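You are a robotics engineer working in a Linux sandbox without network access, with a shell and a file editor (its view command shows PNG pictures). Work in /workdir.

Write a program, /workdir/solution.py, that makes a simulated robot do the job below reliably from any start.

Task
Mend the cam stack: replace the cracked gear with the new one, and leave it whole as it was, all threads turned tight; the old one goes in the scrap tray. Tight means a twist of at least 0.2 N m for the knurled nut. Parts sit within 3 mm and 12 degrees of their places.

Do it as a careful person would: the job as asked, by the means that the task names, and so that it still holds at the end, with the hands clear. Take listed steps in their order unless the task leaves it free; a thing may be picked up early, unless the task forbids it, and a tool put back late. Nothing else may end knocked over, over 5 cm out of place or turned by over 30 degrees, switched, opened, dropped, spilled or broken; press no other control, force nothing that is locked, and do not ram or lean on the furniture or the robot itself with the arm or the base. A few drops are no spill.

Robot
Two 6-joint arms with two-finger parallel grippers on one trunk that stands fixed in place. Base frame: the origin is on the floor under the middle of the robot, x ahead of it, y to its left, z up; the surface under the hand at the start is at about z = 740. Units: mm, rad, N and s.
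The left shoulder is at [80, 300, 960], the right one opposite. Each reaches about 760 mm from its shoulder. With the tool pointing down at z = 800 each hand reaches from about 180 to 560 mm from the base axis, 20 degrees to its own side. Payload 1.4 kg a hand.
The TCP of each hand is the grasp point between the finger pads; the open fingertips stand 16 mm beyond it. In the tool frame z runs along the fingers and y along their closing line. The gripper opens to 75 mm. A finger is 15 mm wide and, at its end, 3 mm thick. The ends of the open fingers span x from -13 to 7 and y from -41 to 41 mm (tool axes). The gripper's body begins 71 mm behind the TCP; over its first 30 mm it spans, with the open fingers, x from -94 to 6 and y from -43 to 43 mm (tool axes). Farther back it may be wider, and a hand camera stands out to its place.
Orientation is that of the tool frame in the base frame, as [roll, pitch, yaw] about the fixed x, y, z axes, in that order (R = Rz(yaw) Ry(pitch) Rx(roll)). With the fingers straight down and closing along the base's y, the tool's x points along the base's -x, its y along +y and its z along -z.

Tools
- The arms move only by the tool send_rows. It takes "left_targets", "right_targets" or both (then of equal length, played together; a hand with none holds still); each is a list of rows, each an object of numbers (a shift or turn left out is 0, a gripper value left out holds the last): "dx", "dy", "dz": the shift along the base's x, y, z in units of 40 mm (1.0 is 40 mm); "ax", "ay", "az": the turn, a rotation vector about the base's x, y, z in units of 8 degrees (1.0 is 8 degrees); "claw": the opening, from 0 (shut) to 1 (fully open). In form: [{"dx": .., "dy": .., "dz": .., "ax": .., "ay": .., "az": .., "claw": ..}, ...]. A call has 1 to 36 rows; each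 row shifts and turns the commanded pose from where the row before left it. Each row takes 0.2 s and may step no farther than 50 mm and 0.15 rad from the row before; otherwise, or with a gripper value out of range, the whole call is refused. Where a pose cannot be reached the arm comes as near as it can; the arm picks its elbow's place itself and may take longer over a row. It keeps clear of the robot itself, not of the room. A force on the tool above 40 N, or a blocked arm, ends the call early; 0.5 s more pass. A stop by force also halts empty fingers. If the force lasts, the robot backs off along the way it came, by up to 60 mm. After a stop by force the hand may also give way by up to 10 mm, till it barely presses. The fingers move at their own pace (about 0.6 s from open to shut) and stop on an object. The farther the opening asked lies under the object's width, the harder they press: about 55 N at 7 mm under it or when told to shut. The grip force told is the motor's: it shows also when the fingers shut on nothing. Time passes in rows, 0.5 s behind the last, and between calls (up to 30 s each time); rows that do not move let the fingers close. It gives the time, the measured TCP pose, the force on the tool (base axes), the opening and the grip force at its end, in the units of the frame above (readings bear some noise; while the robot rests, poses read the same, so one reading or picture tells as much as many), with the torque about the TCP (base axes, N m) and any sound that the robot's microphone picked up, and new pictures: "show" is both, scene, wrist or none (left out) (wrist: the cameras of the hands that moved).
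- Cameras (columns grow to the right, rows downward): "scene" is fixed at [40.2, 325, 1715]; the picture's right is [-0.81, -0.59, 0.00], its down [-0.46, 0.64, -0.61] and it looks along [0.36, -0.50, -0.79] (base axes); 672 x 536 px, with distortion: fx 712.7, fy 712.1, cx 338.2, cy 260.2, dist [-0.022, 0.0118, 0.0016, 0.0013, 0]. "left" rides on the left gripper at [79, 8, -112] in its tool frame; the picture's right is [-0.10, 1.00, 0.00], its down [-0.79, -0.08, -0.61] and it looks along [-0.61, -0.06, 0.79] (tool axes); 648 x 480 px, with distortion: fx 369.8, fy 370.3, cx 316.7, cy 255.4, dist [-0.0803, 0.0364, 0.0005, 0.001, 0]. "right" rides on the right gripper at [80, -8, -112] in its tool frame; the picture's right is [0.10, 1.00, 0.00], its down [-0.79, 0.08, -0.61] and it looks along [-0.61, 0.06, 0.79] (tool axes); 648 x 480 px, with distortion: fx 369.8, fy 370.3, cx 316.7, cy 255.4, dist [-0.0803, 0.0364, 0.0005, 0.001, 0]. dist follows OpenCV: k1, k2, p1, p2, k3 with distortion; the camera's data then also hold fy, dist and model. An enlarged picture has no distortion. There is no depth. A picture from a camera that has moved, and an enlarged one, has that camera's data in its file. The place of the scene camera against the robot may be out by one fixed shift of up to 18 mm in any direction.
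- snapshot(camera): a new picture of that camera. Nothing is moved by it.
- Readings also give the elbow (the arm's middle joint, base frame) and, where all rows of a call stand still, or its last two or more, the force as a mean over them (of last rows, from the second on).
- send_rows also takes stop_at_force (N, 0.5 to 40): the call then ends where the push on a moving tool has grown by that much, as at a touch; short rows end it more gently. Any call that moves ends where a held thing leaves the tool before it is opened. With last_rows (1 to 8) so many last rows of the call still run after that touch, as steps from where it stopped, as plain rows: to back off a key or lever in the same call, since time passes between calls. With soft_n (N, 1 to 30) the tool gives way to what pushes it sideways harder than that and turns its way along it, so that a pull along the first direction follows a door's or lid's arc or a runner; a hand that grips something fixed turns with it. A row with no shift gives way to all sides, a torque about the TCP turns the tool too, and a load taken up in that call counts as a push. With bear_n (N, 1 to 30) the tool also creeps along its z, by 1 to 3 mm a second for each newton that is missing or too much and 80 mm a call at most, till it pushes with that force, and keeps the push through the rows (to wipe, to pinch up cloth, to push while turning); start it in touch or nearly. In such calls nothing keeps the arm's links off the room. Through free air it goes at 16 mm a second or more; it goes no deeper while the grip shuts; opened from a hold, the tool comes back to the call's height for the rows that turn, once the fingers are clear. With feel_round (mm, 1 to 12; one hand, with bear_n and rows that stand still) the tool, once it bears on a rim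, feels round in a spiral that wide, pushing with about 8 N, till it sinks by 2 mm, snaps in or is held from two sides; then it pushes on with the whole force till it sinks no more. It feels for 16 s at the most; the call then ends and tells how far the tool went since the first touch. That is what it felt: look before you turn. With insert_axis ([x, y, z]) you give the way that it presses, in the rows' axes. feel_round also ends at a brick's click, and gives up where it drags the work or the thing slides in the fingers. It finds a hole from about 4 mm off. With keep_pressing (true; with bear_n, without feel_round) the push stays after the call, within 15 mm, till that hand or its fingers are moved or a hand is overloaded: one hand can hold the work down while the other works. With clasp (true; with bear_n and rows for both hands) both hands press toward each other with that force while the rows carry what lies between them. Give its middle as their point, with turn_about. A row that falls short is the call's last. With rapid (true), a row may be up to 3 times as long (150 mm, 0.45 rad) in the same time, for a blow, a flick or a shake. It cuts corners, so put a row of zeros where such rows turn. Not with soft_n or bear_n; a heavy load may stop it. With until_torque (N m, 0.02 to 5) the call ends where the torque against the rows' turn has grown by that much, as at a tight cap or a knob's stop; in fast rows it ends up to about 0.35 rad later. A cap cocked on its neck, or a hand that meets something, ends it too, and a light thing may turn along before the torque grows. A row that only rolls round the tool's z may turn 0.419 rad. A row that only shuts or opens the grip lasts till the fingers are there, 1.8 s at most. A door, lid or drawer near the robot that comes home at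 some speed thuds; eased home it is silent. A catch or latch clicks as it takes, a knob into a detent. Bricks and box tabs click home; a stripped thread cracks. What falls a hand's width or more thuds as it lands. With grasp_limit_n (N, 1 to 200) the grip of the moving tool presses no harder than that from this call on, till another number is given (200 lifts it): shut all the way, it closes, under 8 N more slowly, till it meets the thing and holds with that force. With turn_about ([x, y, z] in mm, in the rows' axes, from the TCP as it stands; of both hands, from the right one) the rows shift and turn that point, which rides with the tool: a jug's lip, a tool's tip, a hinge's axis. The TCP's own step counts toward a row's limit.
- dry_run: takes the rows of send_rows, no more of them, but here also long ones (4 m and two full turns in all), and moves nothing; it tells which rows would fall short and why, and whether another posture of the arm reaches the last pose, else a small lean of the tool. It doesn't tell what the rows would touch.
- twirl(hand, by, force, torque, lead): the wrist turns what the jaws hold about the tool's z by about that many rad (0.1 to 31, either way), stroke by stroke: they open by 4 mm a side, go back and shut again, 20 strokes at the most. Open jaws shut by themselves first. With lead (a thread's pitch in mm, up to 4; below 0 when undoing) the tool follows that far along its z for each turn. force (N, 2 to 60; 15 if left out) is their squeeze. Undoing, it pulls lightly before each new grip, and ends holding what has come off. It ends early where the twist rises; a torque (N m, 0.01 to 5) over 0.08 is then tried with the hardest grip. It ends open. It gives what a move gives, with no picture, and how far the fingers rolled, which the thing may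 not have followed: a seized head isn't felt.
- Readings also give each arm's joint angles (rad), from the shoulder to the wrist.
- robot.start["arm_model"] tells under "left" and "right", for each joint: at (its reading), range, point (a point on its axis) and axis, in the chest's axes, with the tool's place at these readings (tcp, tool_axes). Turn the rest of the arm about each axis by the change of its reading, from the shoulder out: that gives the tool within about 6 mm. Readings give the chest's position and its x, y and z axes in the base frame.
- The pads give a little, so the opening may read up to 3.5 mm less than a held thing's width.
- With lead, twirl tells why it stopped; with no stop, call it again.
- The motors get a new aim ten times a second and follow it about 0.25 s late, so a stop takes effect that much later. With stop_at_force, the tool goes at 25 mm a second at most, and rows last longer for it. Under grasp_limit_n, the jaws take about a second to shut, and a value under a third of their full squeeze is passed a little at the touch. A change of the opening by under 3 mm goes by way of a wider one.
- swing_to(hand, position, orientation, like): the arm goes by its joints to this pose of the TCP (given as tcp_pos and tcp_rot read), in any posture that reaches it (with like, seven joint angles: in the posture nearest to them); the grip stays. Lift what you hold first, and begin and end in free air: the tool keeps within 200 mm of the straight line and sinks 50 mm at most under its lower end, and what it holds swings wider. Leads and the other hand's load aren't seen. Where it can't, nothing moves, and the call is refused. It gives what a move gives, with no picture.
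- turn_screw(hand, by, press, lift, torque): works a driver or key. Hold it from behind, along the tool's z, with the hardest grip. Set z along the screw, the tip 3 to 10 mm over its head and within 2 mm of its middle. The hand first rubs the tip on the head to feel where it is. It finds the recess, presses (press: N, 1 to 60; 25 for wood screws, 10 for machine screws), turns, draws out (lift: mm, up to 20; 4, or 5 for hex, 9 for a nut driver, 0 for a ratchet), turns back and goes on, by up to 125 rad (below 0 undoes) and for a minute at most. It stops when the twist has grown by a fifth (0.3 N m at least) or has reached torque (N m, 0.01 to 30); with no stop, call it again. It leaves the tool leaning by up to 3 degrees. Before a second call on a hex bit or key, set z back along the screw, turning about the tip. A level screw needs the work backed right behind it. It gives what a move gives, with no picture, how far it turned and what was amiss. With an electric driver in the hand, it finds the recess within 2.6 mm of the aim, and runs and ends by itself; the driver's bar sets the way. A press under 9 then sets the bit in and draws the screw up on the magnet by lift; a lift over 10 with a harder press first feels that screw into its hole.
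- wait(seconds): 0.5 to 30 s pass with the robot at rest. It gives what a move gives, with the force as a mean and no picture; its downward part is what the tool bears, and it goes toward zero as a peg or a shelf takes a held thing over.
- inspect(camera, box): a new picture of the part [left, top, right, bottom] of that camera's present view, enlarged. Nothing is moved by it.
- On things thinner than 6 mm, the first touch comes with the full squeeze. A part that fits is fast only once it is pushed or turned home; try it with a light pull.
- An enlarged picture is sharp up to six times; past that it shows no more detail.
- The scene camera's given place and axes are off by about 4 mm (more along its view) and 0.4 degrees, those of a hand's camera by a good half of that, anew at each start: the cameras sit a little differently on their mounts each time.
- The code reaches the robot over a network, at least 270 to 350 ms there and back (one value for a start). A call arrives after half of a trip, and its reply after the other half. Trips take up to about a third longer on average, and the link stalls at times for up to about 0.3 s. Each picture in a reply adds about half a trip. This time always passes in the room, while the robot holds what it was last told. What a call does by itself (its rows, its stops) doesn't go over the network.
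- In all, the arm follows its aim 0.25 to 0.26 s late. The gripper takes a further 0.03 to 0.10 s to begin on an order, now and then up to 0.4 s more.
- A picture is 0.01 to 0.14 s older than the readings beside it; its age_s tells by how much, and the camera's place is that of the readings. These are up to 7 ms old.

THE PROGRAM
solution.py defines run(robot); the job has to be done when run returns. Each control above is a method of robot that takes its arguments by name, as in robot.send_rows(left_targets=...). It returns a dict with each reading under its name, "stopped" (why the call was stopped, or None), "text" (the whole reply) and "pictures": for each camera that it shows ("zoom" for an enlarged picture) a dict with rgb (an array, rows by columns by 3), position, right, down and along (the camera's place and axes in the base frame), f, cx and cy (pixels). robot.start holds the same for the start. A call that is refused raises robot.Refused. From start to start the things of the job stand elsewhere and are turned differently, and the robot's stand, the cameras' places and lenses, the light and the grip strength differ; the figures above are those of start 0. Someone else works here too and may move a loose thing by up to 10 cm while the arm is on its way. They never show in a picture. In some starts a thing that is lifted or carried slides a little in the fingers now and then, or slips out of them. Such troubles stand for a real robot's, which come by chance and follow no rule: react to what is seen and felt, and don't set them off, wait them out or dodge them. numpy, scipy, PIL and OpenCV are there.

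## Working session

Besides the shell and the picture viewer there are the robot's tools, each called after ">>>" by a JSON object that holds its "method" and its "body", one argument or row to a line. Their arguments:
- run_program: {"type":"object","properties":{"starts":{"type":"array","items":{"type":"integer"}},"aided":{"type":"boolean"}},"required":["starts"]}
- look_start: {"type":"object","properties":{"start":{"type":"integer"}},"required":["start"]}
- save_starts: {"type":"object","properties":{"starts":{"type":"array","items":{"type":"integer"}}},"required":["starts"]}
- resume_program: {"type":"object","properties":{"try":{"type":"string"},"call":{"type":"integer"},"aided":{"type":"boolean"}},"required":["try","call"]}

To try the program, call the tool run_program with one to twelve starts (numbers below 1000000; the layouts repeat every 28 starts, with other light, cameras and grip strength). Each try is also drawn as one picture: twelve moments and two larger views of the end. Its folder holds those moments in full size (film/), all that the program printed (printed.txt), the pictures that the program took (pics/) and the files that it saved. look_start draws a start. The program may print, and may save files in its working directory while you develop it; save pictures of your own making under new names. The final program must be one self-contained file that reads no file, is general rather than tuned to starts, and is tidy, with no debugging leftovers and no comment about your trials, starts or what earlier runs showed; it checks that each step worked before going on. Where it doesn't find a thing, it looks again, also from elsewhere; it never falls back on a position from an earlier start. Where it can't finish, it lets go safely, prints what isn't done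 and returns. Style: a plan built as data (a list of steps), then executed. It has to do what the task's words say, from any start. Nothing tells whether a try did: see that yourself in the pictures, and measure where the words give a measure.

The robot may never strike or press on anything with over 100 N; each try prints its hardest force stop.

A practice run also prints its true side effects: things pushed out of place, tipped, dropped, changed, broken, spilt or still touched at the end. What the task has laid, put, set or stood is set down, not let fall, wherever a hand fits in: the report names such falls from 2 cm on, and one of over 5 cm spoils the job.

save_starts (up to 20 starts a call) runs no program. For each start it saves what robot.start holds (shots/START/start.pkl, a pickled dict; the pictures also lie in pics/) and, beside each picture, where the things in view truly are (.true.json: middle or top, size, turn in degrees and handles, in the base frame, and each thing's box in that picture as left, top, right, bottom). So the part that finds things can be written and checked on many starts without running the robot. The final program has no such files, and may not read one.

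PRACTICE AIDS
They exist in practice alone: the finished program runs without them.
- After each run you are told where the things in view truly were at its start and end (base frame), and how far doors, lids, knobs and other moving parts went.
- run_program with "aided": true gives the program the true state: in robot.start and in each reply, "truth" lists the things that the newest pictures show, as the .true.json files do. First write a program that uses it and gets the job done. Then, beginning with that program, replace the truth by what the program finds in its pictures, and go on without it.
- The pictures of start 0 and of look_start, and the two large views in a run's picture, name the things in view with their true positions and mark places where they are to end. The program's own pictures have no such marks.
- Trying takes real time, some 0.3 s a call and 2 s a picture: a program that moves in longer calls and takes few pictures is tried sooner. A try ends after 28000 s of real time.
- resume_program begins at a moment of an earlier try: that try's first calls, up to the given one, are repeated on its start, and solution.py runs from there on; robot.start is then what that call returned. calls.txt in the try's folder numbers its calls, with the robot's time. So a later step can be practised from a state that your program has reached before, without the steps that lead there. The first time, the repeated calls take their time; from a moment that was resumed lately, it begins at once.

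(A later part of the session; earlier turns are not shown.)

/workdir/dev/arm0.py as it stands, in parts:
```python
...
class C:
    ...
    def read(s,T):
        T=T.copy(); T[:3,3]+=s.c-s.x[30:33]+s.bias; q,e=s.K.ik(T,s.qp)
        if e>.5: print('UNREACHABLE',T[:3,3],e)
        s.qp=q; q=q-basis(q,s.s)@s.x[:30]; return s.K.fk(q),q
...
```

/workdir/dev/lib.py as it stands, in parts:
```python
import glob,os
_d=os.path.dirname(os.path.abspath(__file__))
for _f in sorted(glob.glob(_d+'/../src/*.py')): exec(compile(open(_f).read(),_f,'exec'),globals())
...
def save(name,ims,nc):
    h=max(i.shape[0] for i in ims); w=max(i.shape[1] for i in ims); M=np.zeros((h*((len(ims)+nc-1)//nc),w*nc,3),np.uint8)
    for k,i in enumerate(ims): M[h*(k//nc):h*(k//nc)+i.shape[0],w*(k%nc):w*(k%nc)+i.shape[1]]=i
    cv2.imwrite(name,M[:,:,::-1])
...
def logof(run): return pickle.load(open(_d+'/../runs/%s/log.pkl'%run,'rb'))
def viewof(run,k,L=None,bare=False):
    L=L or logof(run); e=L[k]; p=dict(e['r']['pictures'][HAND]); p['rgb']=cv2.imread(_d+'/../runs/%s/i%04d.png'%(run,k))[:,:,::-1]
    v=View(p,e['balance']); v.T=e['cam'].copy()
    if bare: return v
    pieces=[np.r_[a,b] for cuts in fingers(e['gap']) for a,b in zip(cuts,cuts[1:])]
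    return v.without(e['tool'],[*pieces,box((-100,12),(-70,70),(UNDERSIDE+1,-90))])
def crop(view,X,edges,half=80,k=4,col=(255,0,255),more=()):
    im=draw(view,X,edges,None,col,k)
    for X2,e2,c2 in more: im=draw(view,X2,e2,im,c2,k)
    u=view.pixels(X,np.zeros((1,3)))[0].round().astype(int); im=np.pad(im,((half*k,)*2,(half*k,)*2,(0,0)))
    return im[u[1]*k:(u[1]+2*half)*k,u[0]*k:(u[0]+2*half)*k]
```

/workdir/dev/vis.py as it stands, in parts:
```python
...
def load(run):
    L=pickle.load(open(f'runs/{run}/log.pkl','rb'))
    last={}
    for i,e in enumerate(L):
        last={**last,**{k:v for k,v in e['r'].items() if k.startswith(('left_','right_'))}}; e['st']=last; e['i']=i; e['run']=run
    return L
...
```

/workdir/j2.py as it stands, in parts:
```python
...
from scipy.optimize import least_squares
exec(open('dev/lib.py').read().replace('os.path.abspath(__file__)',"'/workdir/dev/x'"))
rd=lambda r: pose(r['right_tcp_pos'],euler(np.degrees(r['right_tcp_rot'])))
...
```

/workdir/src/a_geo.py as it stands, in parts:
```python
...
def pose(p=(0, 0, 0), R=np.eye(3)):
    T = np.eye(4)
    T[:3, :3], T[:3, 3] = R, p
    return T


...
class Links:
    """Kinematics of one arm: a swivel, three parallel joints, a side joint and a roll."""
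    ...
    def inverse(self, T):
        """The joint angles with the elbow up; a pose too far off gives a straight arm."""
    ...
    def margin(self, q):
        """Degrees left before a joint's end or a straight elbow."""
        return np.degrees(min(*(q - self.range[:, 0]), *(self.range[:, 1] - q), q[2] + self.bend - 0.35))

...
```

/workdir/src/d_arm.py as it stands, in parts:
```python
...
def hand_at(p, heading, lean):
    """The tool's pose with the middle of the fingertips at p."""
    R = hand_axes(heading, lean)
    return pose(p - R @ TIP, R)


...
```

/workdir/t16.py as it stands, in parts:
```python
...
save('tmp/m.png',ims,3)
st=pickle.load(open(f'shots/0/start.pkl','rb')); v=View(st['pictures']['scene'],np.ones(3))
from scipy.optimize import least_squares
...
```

```bash
cd /workdir; cat runs/018_start36/out.txt | cut -c1-260 | sed -n 1,90p; cat runs/018_start36/calls.txt | head -40
```

```text
=== 0 find the stack  call 0 t 0 wall 0
  1 look
     spot base [14. 36.] 0.57
       learn base y [12.8 37.   5.6] [ 2.1 -0.7] n 140 share 0.83 tip moved [ -8.7 -31.1  -1.7] 
  2 t3 send n7   -> tip [-73.9   2.6 941.3] h 0.4 lean 4.6 lead [ 2.  -0.  -1.3] gap 75.0 F [-2. -2. -1.] Mz 0.00 
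  3 t4 send n2   -> tip [-70.    0.3 939.6] h -0.1 lean 4.8 lead [ 1.4 -0.7 -1.7] gap 75.0 F [-1. -1. -0.] Mz -0.01 
  4 look
     spot base [-2.  0.] 0.44
       learn base y [ 1.9 -0.4 -0.4] [ 0.6 -0.1] n 131 share 0.79 tip moved [-1.4  2.1  0.4] 
       learn base y [ 0.1 -0.1 -0. ] [ 0.2 -0.1] n 135 share 0.91 tip moved [0.1 0.3 0.1] 
       learn y [ 3.4 -0.9 -4.6] [0.9 1.4] n 301 share 0.79 tip moved [0.4 1.5 0.6] 
     knurled nut thr spot 0.77 n 301 share 0.79 [ -0.2  -0.1 872.4] [ 0.   0.1 -0.6] d [-0.2 -0.1 -0.1] TRUE off [-0.2 -0.1 -0.1] yaw -1 tilt 0
  5 t7 send n9   -> tip [-20.7  21.  907.2] h -44.6 lean 9.9 lead [ 0.8 -0.9 -2.2] gap 75.0 F [-6. -4. -2.] Mz 0.02 
  6 t8 send n2   -> tip [-21.8  18.6 902.3] h -44.7 lean 9.8 lead [ 0.4 -0.7 -2. ] gap 75.0 F [-0. -1.  0.] Mz 0.01 
  7 look
     spot base [2. 0.] 0.35
       learn base y [0.1 0.4 1. ] [0.1 0.2] n 110 share 0.71 tip moved [-0.  -0.2 -0.7] 
       learn base y [-0.2  0.1  0.5] [0.2 0.5] n 115 share 0.87 tip moved [-0.1 -0.  -0.1] 
       learn y [ 3.8 -1.8 -5.2] [0.8 1.3] n 266 share 0.73 tip moved [-0.5 -0.5  0.8] 
     knurled nut thr spot 0.62 n 266 share 0.73 [  0.    0.4 872.3] [ 0.2  0.1 -0.3] d [ 0.   0.4 -0.2] TRUE off [ 0.   0.4 -0.2] yaw -0 tilt 0
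  8 t13 send n18   -> tip [-12.2 -19.2 903.2] h 69.8 lean 7.5 lead [ 2.  -0.6  1.9] gap 75.0 F [0. 1. 0.] Mz 0.00 
  9 t14 send n2   -> tip [ -8.2 -20.6 905.8] h 70.1 lean 8.0 lead [ 0.2 -0.1  1. ] gap 75.0 F [2. 1. 0.] Mz -0.02 
  10 look
     spot base [ 2. -2.] 0.39
       learn base y [ 1.4 -0.5  0.9] [ 0.2 -0.5] n 111 share 0.71 tip moved [-0.8  0.3 -0.8] 
       learn base y [-0.  -0.1  0.2] [ 0.1 -0. ] n 102 share 0.80 tip moved [-0.   0.1 -0.1] 
       learn y [ 1.5  2.5 -5.4] [-0.9  0.1] n 265 share 0.73 tip moved [-0.4  0.4  1.1] 
     knurled nut thr spot 0.68 n 265 share 0.73 [  0.1  -0.5 872.2] [-0.1  0.  -0.5] d [ 0.1 -0.5 -0.3] TRUE off [ 0.1 -0.5 -0.3] yaw -1 tilt 0
  11 t17 send n8   -> tip [  3.8  -5.  900.5] h 109.3 lean 9.7 lead [-1.9  1.8 -0.5] gap 75.0 F [-2. -2.  0.] Mz -0.02 
  12 t19 send n2   -> tip [ -1.6  -0.2 898.9] h 109.9 lean 9.9 lead [-2.2  0.8  1.2] gap 75.0 F [ 4.  2. -0.] Mz 0.02 
  13 look
     spot base [2. 4.] 0.24
       learn base y [ 0.5  2.7 -0.6] [-1.6  1.2] n 57 share 0.55 tip moved [-0.1 -0.1 -0.5] 
       learn base y [ 0.  -0.6  0.4] [-0.3 -0.9] n 63 share 0.81 tip moved [-0.1  0.3 -0.1] 
       learn y [-0.3  1.9 -4.5] [-0.4  0.2] n 278 share 0.76 tip moved [-0.4  0.3  0.8] 
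     knurled nut thr spot 0.80 n 278 share 0.76 [  0.4  -0.2 872.3] [-0.1 -0.   0.1] d [ 0.4 -0.2 -0.2] TRUE off [ 0.4 -0.2 -0.2] yaw 0 tilt 0
=== 1 find the new gear  call 13 t 19 wall 39
  14 look
       learn base y [-0.  -0.2  1.2] [-0.3 -1.1] n 69 share 0.86 tip moved [-0.   0.1 -0.2] 
     wide new gear [-44.  206.1 756. ] [   0.    0. -156.] 0.81
!!!!! OUT OF REACH time: 23.8
left_tcp_pos: [249.2, 111.3, 1031.9]
left_tcp_rot: [-3.133, 0.002, 3.14]
left_ft_force: [-0.1, 0.9, -1.1]
left_torque: [0.0, -0.03, 0.03]
left_finger_gap: 75.0
left_grip_force: 0.0
left_joint angles: [0.677, 0.119, 0.0, 1.492, 1.524, 1.566, 0.675]
left_elbow: [98.8, 268.6, 1221.2]
right_t
  15 t24 send n19 claw 75  -> tip [-20.5 106.  847.3] h 46.1 lean 17.9 lead [0. 0. 0.] gap 75.0 F [-1. -2.  0.] Mz 0.01 right hand out of reach, approached as far as the arm can
find the new gear: right hand out of reach, approached as far as the arm can
  16 t25 send n2 claw 68  -> tip [-20.5 106.7 846.8] h 45.7 lean 18.1 lead [ 0.  -0.7  0.5] gap 68.4 F [-1. -0.  1.] Mz 0.04 
  17 look
       learn base y [-1.1  2.1  2.3] [ 0.3 -0.3] n 59 share 0.94 tip moved [ 0.5 -1.7 -1.8] 
     wide new gear [-43.  208.3 756. ] [   0.    0. -168.] 0.81
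!!!!! OUT OF REACH time: 27.9
left_tcp_pos: [249.2, 111.3, 1031.9]
left_tcp_rot: [-3.133, 0.002, 3.14]
left_ft_force: [0.2, 0.2, 0.5]
left_torque: [0.03, 0.02, -0.01]
left_finger_gap: 75.0
left_grip_force: 0.1
left_joint angles: [0.677, 0.119, 0.0, 1.492, 1.524, 1.566, 0.675]
left_elbow: [98.8, 268.6, 1221.2]
right_tc
  18 t28 send n10 claw 75  -> tip [-20.1 106.3 843.9] h 45.5 lean 17.7 lead [0. 0. 0.] gap 75.0 F [-0. -1.  0.] Mz 0.03 right hand out of reach, approached as far as the arm can
find the new gear: right hand out of reach, approached as far as the arm can
  19 t29 send n2 claw 68  -> tip [-19.8 106.6 843.9] h 45.5 lean 17.8 lead [-0.4 -0.2  0. ] gap 67.9 F [ 0. -0.  0.] Mz 0.02 
  20 look
       learn base y [-1.1  0.1  0.8] [ 0.6 -0.2] n 54 share 0.92 tip moved [ 0.3 -0.1 -0.5] 
     wide new gear [-43.3 208.2 756. ] [   0.    0. -168.] 0.80
!!!!! OUT OF REACH time: 32.3
left_tcp_pos: [249.2, 111.3, 1031.9]
left_tcp_rot: [-3.133, 0.002, 3.14]
left_ft_force: [0.7, 0.4, 0.4]
left_torque: [0.03, -0.02, -0.01]
left_finger_gap: 75.0
left_grip_force: 0.0
left_joint angles: [0.677, 0.119, 0.0, 1.492, 1.524, 1.566, 0.675]
left_elbow: [98.8, 268.6, 1221.2]
right_t
  21 t32 send n10 claw 75  -> tip [-20.6 105.5 840.6] h 45.6 lean 17.5 lead [0. 0. 0.] gap 75.0 F [-0.  0.  0.] Mz 0.00 right hand out of reach, approached as far as the arm can
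find the new gear: right hand out of reach, approached as far as the arm can
  22 t34 send n2 claw 68  -> tip [-19.8 106.3 839.8] h 45.6 lean 17.7 lead [-0.7 -0.9  0.8] gap 68.0 F [ 2.  1. -1.] Mz 0.00 
  23 look
       learn base y [-0.9 -0.3  1.1] [ 0.1 -0.2] n 53 share 0.91 tip moved [ 0.2  0.1 -0.4] 
     wide new gear [-43.6 208.3 756. ] [   0.    0. -168.] 0.79
!!!!! OUT OF REACH time: 36.5
left_tcp_pos: [249.2, 111.3, 1031.9]
1 0.2 s snapshot
2 2.7 s send_rows
3 3.9 s send_rows
4 4.1 s snapshot
5 7.1 s send_rows
6 8.3 s send_rows
7 8.6 s snapshot
8 13.2 s send_rows
9 14.4 s send_rows
10 14.7 s snapshot
11 17.4 s send_rows
12 18.6 s send_rows
13 18.9 s snapshot
14 19.5 s snapshot
15 23.8 s send_rows
16 25.0 s send_rows
17 25.2 s snapshot
18 27.9 s send_rows
19 29.3 s send_rows
20 29.6 s snapshot
21 32.3 s send_rows
22 33.5 s send_rows
23 33.8 s snapshot
24 36.5 s send_rows
25 37.8 s send_rows
26 38.2 s snapshot
27 40.6 s send_rows
28 41.8 s send_rows
29 44.8 s send_rows
30 46.0 s send_rows
```

View /workdir/runs/018_start30/film.png

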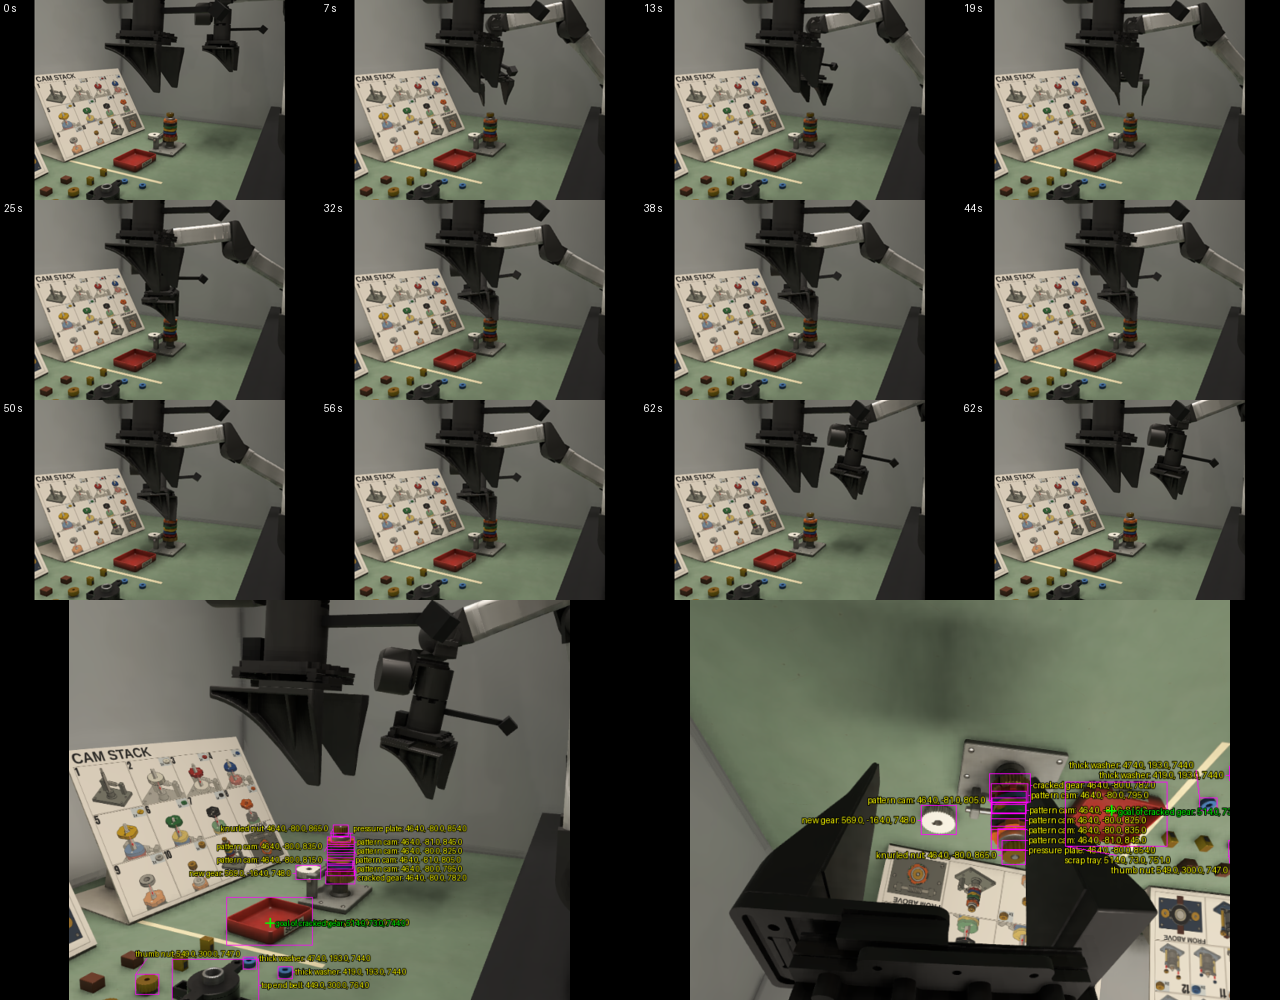

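View /workdir/runs/018_start36/film.png

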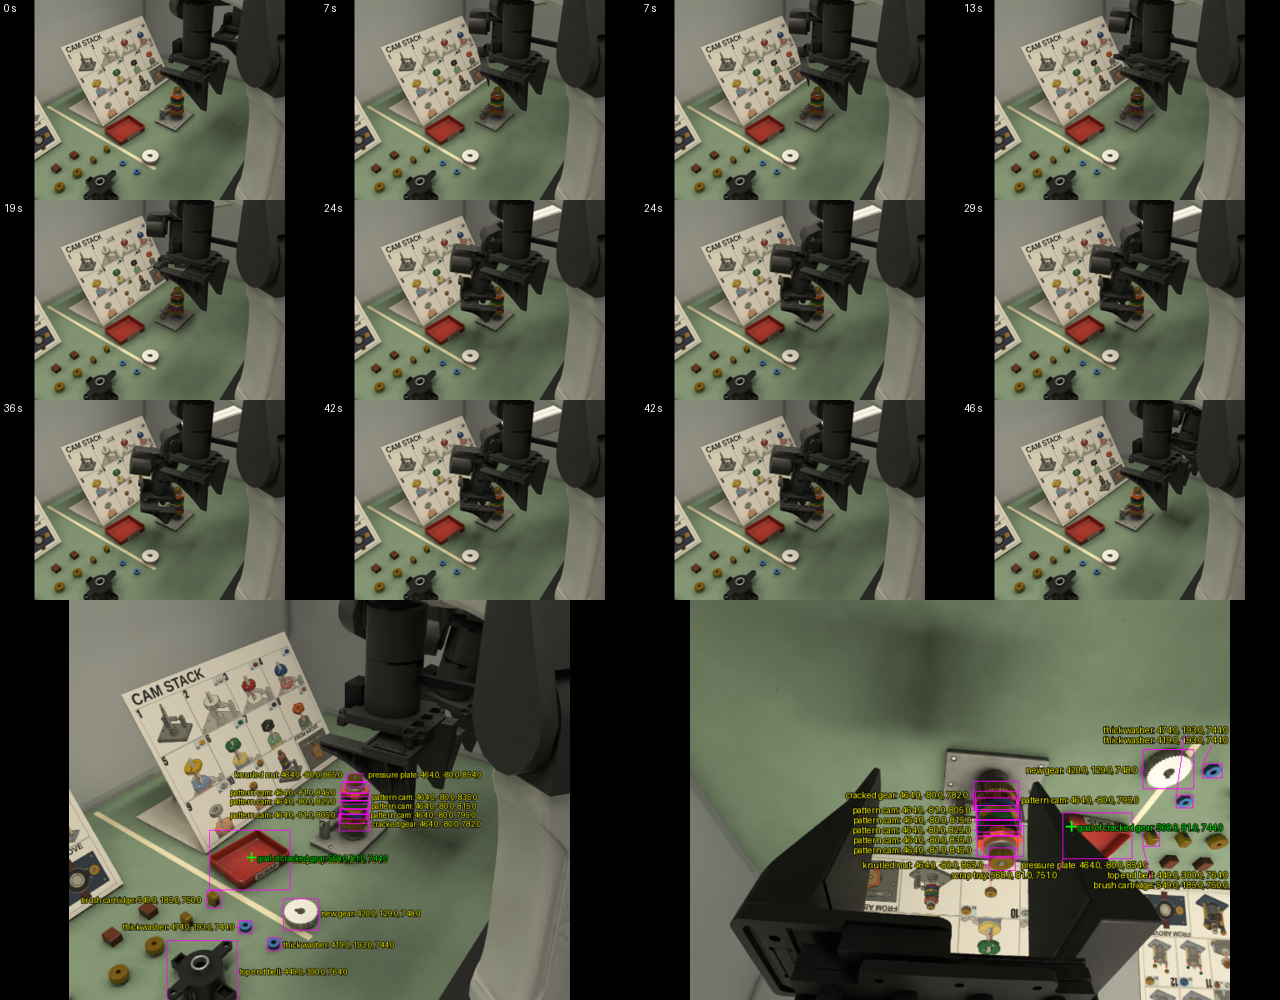

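```bash
cd /workdir; grep -n "slipped" runs/018_start48/out.txt | head; awk '/=== 4 set the nut/{f=1} f{print; n++} n>45{exit}' runs/018_start48/out.txt | cut -c1-230; grep -n -B22 "=== 4 set the nut" runs/018_start48/out.txt | cut -c1-230
```

```text
204:set the nut aside: the knurled nut slipped from the fingers
=== 4 set the nut aside  call 101 t 203 wall 353
  102 t209 send n26   -> tip [ -44.5 -191.5  894.9] h -34.5 lean 8.0 lead [1.  0.1 3.2] gap 25.0 F [2. 1. 0.] Mz 0.01 
  103 t212 send n6   -> tip [ -42.  -193.2  786.9] h -35.0 lean 8.8 lead [-0.8 -0.  -2. ] gap 25.0 F [-3.  1.  1.] Mz 0.03 
  104 look
     knurled nut held spot 0.63 n 271 share 0.89 [ -41.3 -193.6  795.4] [  0.2  -0.2 117.5] d [0.1 0.1 0.1] TRUE off [ 1.7  1.5 -1.1] yaw -144 tilt 0
       learn base y [-1.4  1.9 -2. ] [-0.4  0.4] n 43 share 0.95 tip moved [ 0.5 -1.4  0.7] 
     free [ -68. -178.] True
  105 t214 send n3   -> tip [ -69.8 -182.1  787.4] h -35.2 lean 8.2 lead [0.6 2.8 2.5] gap 25.0 F [ 1.  0. -1.] Mz 0.02 
  106 t215 send n2   -> tip [ -69.2 -176.9  772.4] h -35.2 lean 9.2 lead [-0.9  1.6 -1.8] gap 16.6 F [-3. -1.  1.] Mz 0.05 
  107 t216 send n5   -> tip [ -69.8 -176.9  771.7] h -35.1 lean 9.1 lead [0. 0. 0.] gap 0.2 F [ 0. -1. -0.] Mz -0.01 stopped in row 1 (right hand): the held thing left the tool; the commanded pose is now the measured one
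set the nut aside: the knurled nut slipped from the fingers
  108 t218 send n2 claw 68  -> tip [ -70.3 -176.9  771.6] h -35.2 lean 9.0 lead [ 0.6 -0.3  0.1] gap 68.0 F [-0. -1. -0.] Mz 0.00 
  109 look
       learn base y [ 1.6 -0.2  0.3] [-0.9  0.3] n 49 share 0.90 tip moved [-2.   0.  -0.5] 
     wide knurled nut [ -62.  -190.4  755. ] [0. 0. 0.] 0.45
  110 t221 send n8 claw 75  -> tip [ -27.4 -186.6  791. ] h 0.3 lean 10.3 lead [ 1.3 -0.1 -0.9] gap 74.8 F [-3.  1.  0.] Mz -0.04 
  111 t222 send n2   -> tip [ -25.5 -187.8  784.9] h 0.2 lean 10.0 lead [ 2.2 -0.6 -1.2] gap 74.8 F [-0.  0.  1.] Mz -0.01 
  112 look
       learn base y [-2.3  0.6 -0.6] [-0.   0.9] n 69 share 0.83 tip moved [ 0.9 -0.9  0.9] 
     knurled nut rest spot 0.33 n 89 share 0.32 NONE at [ -62.  -190.4  755. ] [0. 0. 0.]
  113 t225 send n6   -> tip [ -99.2 -189.9  929.7] h -15.0 lean 9.8 lead [-0.9 -0.2 -0.1] gap 74.8 F [ 1. -1.  0.] Mz 0.00 
  114 t226 send n2   -> tip [ -98.4 -190.   930.7] h -14.9 lean 10.2 lead [-0.6 -0.2 -0.8] gap 74.8 F [ 2. -0. -0.] Mz 0.02 
  115 look
       learn base y [-1.8 -1.7 -0.8] [-0.5 -0.2] n 129 share 0.91 tip moved [0.6 0.7 0.6] 
     wide knurled nut [-112.9  -81.   755. ] [0. 0. 0.] 0.01
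  116 t229 send n5   -> tip [-198.  -190.1  931. ] h -15.2 lean 10.0 lead [-2.2 -0.5 -1.4] gap 74.8 F [1. 0. 1.] Mz 0.01 
  117 t230 send n2   -> tip [-200.5 -190.1  929.7] h -15.1 lean 9.9 lead [-0.9 -0.2 -1.1] gap 74.8 F [ 2. -1.  1.] Mz 0.02 
  118 look
       learn base y [-0.6 -1.7  1.4] [-0.6 -0.9] n 125 share 0.88 tip moved [0.2 0.4 0.3] 
     wide knurled nut [ -52.3 -191.4  755. ] [0. 0. 0.] 0.02
  119 t233 send n8   -> tip [   8.8 -187.6  930.3] h -14.8 lean 10.3 lead [ 0.9 -1.6 -0.6] gap 74.8 F [-3. -0. -2.] Mz -0.03 
  120 t234 send n2   -> tip [  10.6 -190.9  930.2] h -14.9 lean 9.9 lead [ 0.3 -0.7 -0.8] gap 74.8 F [-1.  0. -0.] Mz -0.04 
  121 look
       learn base y [ 1.5 -1.9  0.1] [ 0.8 -0.6] n 34 share 0.62 tip moved [-0.5  1.6 -0.3] 
     wide knurled nut [ 243.4 -228.8  755. ] [0. 0. 0.] 0.31
  122 t238 send n10   -> tip [-97.3  88.6 932. ] h 14.4 lean 10.3 lead [-0.7 -0.1 -1.9] gap 74.8 F [-1. -2. -1.] Mz -0.01 
  123 t239 send n2   -> tip [-99.2  89.9 930.2] h 15.1 lean 10.0 lead [-1.4 -0.3 -2.1] gap 74.8 F [-1. -2. -0.] Mz -0.03 
  124 look
       learn base y [-0.5  1.4  1.3] [ 1.1 -0. ] n 125 share 0.88 tip moved [-0.1 -0.8 -0.6] 
     wide knurled nut [ 73.  254.5 755. ] [0. 0. 0.] 0.03
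  125 t241 send n5   -> tip [-199.1   91.6  930.1] h 14.9 lean 9.7 lead [-0.9 -1.1  0.5] gap 74.8 F [4. 4. 1.] Mz 0.05 
  126 t242 send n2   -> tip [-199.7   90.3  929.6] h 15.3 lean 9.8 lead [-1.4 -1.6  0.8] gap 74.8 F [1. 0. 1.] Mz -0.03 
  127 look
       learn base y [-0.6  1.6  1.8] [ 1.5 -1. ] n 113 share 0.90 tip moved [ 0.1 -1.  -0.4] 
     wide knurled nut [ 71.2 261.4 755. ] [0. 0. 0.] 0.22
  128 t246 send n8   -> tip [-47.1  51.1 852.7] h 15.5 lean 5.6 lead [-0.3 -0.9 -0.2] gap 74.8 F [-4. -1. -1.] Mz -0.04 
172-     S -102 -78 -81 -81 -81 -89 -89 -89 -89 xyz 0,0,871 0,0,854 0,-1,845 0,0,835
173-  89 t180 send n13 claw 41 {'rapid': True} -> tip [ -0.7   2.2 868.3] h -84.4 lean 8.1 lead [-0.3 -0.4  2.9] gap 41.0 F [1. 1. 0.] Mz 0.01 
174-  90 look
175-       learn base y [ 0.1 -0.2  0.3] [-0.4 -0.3] n 72 share 0.74 tip moved [-0.1  0.1 -0.1] 
176-       learn y [0.6 0.3 0.9] [ 0.4 -0.9] n 365 share 0.89 tip moved [-0.1  0.   0. ] 
177-     knurled nut climb spot 0.78 n 365 share 0.89 [  0.1   0.  877.2] [ 0.2 -0.5 60.1] d [0.1 0.  0.1] TRUE off [ 0.1  0.1 -1.3] yaw 72 tilt 0
178-  91 t182 send n2   -> tip [  0.9  -0.8 868.2] h -85.3 lean 8.1 lead [ 1.4 -0.2  2.7] gap 41.0 F [1. 0. 0.] Mz -0.01 
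179-  92 t184 send n2 claw 0 {'grasp_limit_n': 15} -> tip [ -0.   -1.2 870.1] h -85.4 lean 8.0 lead [2.4 0.3 0.8] gap 24.8 F [-1.  0.  0.] Mz -0.01 
180-  93 t188 send n13  {'rapid': True} -> tip [  0.6  -0.7 871.2] h 139.3 lean 8.2 lead [ 0.8 -1.2  0.6] gap 24.8 F [2. 0. 1.] Mz -0.05 
181-     S 122 -78 -81 -81 -81 -89 -89 -89 -89 xyz 0,0,872 0,0,854 0,-1,845 0,0,835
182-  94 t189 send n4   -> tip [ -0.4  -1.2 871.5] h 139.5 lean 8.6 lead [ 3.4  0.8 10.7] gap 24.8 F [-2. -1. -4.] Mz -0.05 
183-  95 t191 send n2   -> tip [ -0.    0.1 871.6] h 139.5 lean 8.1 lead [ 3.3 -0.7  8.1] gap 24.8 F [-1.  0. -0.] Mz 0.02 
184-  96 t194 send n13 claw 41 {'rapid': True} -> tip [ -0.6   1.4 868.9] h -84.5 lean 8.1 lead [-0.3  0.7  3. ] gap 40.7 F [ 3.  2. -0.] Mz 0.04 
185-  97 look
186-       learn base y [-0.4 -0.  -0.4] [-0.2 -0.4] n 79 share 0.80 tip moved [ 0.2 -0.1  0.2] 
187-       learn y [0.7 0.3 0.9] [-0.  -1.2] n 348 share 0.86 tip moved [-0.  0. -0.] 
188-     knurled nut climb spot 0.76 n 348 share 0.86 [  0.   0. 878.] [ 0.  -0.6 68.6] d [0. 0. 0.] TRUE off [ 0.1  0.1 -1.5] yaw -144 tilt 0
189-  98 t197 send n2 claw 0 {'grasp_limit_n': 15} -> tip [ -0.4   0.9 869.6] h -84.7 lean 8.0 lead [-0.3  1.1  2.5] gap 25.0 F [0. 0. 1.] Mz 0.01 
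190-  99 t200 send n13  {'rapid': True} -> tip [  1.4  -1.1 870.5] h 139.5 lean 8.1 lead [-0.7 -0.2  0.6] gap 25.0 F [ 1.  1. -1.] Mz -0.02 
191-     S -14 -78 -81 -81 -81 -89 -89 -89 -89 xyz 0,0,872 0,0,854 0,-1,845 0,0,835
192-  100 t202 send n4   -> tip [  1.   -1.4 877.7] h 139.8 lean 8.2 lead [1.7 1.4 4. ] gap 25.0 F [-2. -0. -1.] Mz -0.03 
193-  101 t203 send n2   -> tip [  0.3  -1.1 885. ] h 139.8 lean 8.3 lead [1.4 2.1 5.1] gap 25.0 F [-1. -1. -0.] Mz 0.01 
194:=== 4 set the nut aside  call 101 t 203 wall 353
```

```bash
cd /workdir; cat > t30.py <<'E'
exec(open('dev/lib.py').read().replace('os.path.abspath(__file__)',"'/workdir/dev/lib.py'"))
s=pickle.load(open('shots/0/start.pkl','rb'))
L=Links(s,'right'); print(np.degrees(L.range), L.upper, L.fore, L.wrist, L.tool, L.base, L.bend)
# radial reach from the shoulder axis for heading = radial
for lean in (-15,-10,0,5,10,15,20,25,33,45,55):
    row=[]
    for z in (745,790,830,870,900,930,960):
        ok=[r for r in range(100,900,5) if L.margin(L.inverse(hand_at(np.r_[L.base[:2]+(r,0),z],0,lean)))>4]
        row.append('%d:%s'%(z,(min(ok),max(ok)) if ok else None))
    print(lean,*row)
E
python3 t30.py
```

```text
[[-148.  173.]
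 [ -88.  118.]
 [   2.  175.]
 [ -88.   88.]
 [   2.  178.]
 [-118.  118.]] 264.02560181766773 252.20654114748672 74.00127137016017 [ 43.99   0.05 166.36] [  60. -300.  960.] -0.24014820630342837
-15 745:(100, 415) 790:(100, 405) 830:(100, 385) 870:(100, 355) 900:(100, 320) 930:(100, 275) 960:None
-10 745:(100, 435) 790:(100, 430) 830:(100, 415) 870:(100, 390) 900:(100, 360) 930:(100, 320) 960:(115, 250)
0 745:(100, 475) 790:(100, 470) 830:(100, 460) 870:(100, 450) 900:(100, 430) 930:(100, 405) 960:(100, 365)
5 745:(100, 500) 790:(100, 495) 830:(100, 485) 870:(100, 470) 900:(100, 460) 930:(100, 440) 960:(100, 410)
10 745:(115, 520) 790:(100, 515) 830:(100, 505) 870:(100, 495) 900:(100, 480) 930:(100, 470) 960:(100, 450)
15 745:(140, 545) 790:(100, 540) 830:(100, 530) 870:(100, 515) 900:(100, 505) 930:(100, 490) 960:(100, 475)
20 745:(165, 565) 790:(125, 560) 830:(100, 555) 870:(100, 540) 900:(100, 530) 930:(100, 515) 960:(100, 500)
25 745:(185, 590) 790:(155, 585) 830:(100, 575) 870:(100, 565) 900:(100, 555) 930:(100, 540) 960:(100, 525)
33 745:(225, 625) 790:(200, 620) 830:(100, 615) 870:(100, 605) 900:(100, 590) 930:(100, 580) 960:(100, 565)
45 745:(275, 675) 790:(265, 670) 830:(235, 665) 870:(145, 660) 900:(130, 650) 930:(110, 640) 960:(100, 625)
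55 745:(305, 705) 790:(310, 705) 830:(295, 705) 870:(250, 700) 900:(180, 690) 930:(165, 685) 960:(145, 675)
```

```bash
cd /workdir; cat > t31.py <<'E'
import pickle,numpy as np
for k in range(28):
    s=pickle.load(open('shots/%d/start.pkl'%k,'rb'))
    print(k,s['left_tcp_pos'],s['right_tcp_pos'],s['chest position'])
E
python3 t31.py; grep -a "left_tcp_pos" -h runs/018_*/out.txt | sort | uniq -c | head; cat runs/018_start48/printed.txt | tail -5
```

```text
0 [306.2, 300.1, 1031.6] [268.8, -198.3, 1032.3] [0.3, 0.0, 960.1]
1 [305.9, 300.1, 1032.3] [289.3, -267.6, 1032.6] [0.1, 0.1, 960.1]
2 [303.0, 300.6, 1029.6] [245.5, -120.9, 1032.2] [-0.1, 0.0, 959.9]
3 [306.4, 301.6, 1030.8] [244.7, -122.6, 1032.5] [-0.0, -0.0, 960.0]
4 [252.4, 106.4, 1031.2] [287.7, -168.7, 1031.4] [-0.0, -0.0, 960.2]
5 [306.2, 299.9, 1031.0] [284.1, -171.8, 1031.7] [0.1, -0.1, 960.0]
6 [306.5, 300.1, 1030.2] [246.2, -119.4, 1032.3] [0.1, 0.1, 960.0]
7 [306.0, 300.0, 1032.1] [244.9, -120.4, 1032.8] [-0.1, -0.0, 959.9]
8 [306.6, 300.1, 1030.0] [247.4, -116.3, 1032.2] [-0.2, -0.0, 960.1]
9 [305.9, 300.4, 1032.0] [245.2, -121.4, 1032.5] [-0.1, 0.0, 960.1]
10 [305.7, 301.3, 1030.8] [311.5, -241.5, 1031.9] [-0.1, -0.0, 960.0]
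11 [308.9, 301.2, 1030.8] [248.2, -115.1, 1032.1] [-0.2, 0.1, 960.1]
12 [306.2, 300.1, 1033.1] [276.1, -187.0, 1032.7] [0.0, 0.1, 960.0]
13 [305.8, 299.9, 1030.6] [250.5, -110.0, 1031.1] [-0.0, 0.1, 960.0]
14 [306.6, 300.0, 1031.2] [237.8, -132.9, 1032.4] [-0.1, 0.0, 960.2]
15 [306.2, 298.7, 1031.6] [291.7, -264.4, 1032.3] [-0.3, -0.0, 960.1]
16 [306.4, 298.3, 1029.8] [252.8, -104.4, 1030.8] [0.0, -0.2, 960.0]
17 [306.1, 300.2, 1030.9] [287.2, -172.4, 1031.7] [-0.1, 0.0, 960.0]
18 [306.0, 300.1, 1032.0] [285.1, -272.1, 1032.4] [-0.0, 0.0, 960.0]
19 [306.0, 301.9, 1029.7] [283.0, -175.9, 1031.5] [0.1, 0.0, 960.0]
20 [304.9, 300.3, 1032.1] [243.8, -126.6, 1034.1] [-0.0, -0.1, 960.0]
21 [305.7, 300.3, 1029.7] [239.0, -131.5, 1032.5] [-0.0, -0.0, 960.1]
22 [302.6, 299.5, 1031.2] [284.9, -271.8, 1032.4] [-0.1, -0.2, 959.9]
23 [305.8, 300.1, 1030.1] [249.5, -112.3, 1031.3] [0.0, -0.0, 960.0]
24 [306.0, 300.4, 1031.2] [246.6, -118.0, 1032.3] [0.1, 0.1, 960.0]
25 [302.5, 299.5, 1029.9] [238.3, -132.1, 1032.5] [0.1, 0.1, 960.1]
26 [306.6, 300.2, 1030.8] [249.2, -112.5, 1031.9] [0.2, -0.0, 960.0]
27 [305.6, 299.2, 1031.1] [283.0, -176.8, 1032.3] [0.0, 0.0, 959.9]
      5 left_tcp_pos: [249.2, 111.3, 1031.9]
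set the nut aside: the knurled nut is nowhere to be seen
set the nut aside: the knurled nut is nowhere to be seen
set the nut aside: the knurled nut is nowhere to be seen
Not done: set the nut aside; set the pressure plate aside; set cam 6 aside; set cam 5 aside; set cam 4 aside; set cam 3 aside; set cam 2 aside; set cam 1 aside; scrap the cracked gear; fit the new gear; fit cam 1; fit cam 2; fit cam 3; fit cam 4; fit cam 5; fit cam 6; fit the pressure plate; put the nut on; tighten the nut; straighten the cams; clear the hand
END t 340 wall 630
```

```bash
cd /workdir; cat > t32.py <<'E'
exec(open('dev/lib.py').read().replace('os.path.abspath(__file__)',"'/workdir/dev/lib.py'"))
run='018_start48'; L=logof(run); ims=[]
for k in (4,7,10,104,109,112):
    v=viewof(run,k,L,bare=True)
    t=[t for t in L[k]['r']['truth'] if t['name']=='knurled nut'][0]; print(t)
    c=np.array([t for t in L[0]['r']['truth'] if t['name']=='cracked gear'][0]['centre'])*[1,1,0]
    X=pose(np.array(t['centre'])-c)
    ims.append(crop(v,X,lambda e:(np.zeros((1,3)),None),half=55,k=4))
save('o.png',ims,3)
E
python3 t32.py
```

```text
{'name': 'knurled nut', 'centre': [464.0, -80.0, 865.0], 'size': [26.0, 26.0, 15.0], 'yaw': -90.0, 'tilt': 0, 'foot_top_z': [857.0, 872.0]}
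{'name': 'knurled nut', 'centre': [464.0, -80.0, 865.0], 'size': [26.0, 26.0, 15.0], 'yaw': -90.0, 'tilt': 0, 'foot_top_z': [857.0, 872.0]}
{'name': 'knurled nut', 'centre': [464.0, -80.0, 865.0], 'size': [26.0, 26.0, 15.0], 'yaw': -90.0, 'tilt': 0, 'foot_top_z': [857.0, 872.0]}
{'name': 'knurled nut', 'centre': [421.0, -275.0, 789.0], 'size': [26.0, 26.0, 15.0], 'yaw': 171.0, 'tilt': 0, 'foot_top_z': [782.0, 797.0]}
{'name': 'knurled nut', 'centre': [402.0, -270.0, 753.0], 'size': [26.0, 26.0, 15.0], 'yaw': -144.0, 'tilt': 90, 'foot_top_z': [735.0, 771.0]}
{'name': 'knurled nut', 'centre': [402.0, -270.0, 753.0], 'size': [26.0, 26.0, 15.0], 'yaw': -144.0, 'tilt': 90, 'foot_top_z': [735.0, 771.0]}
```

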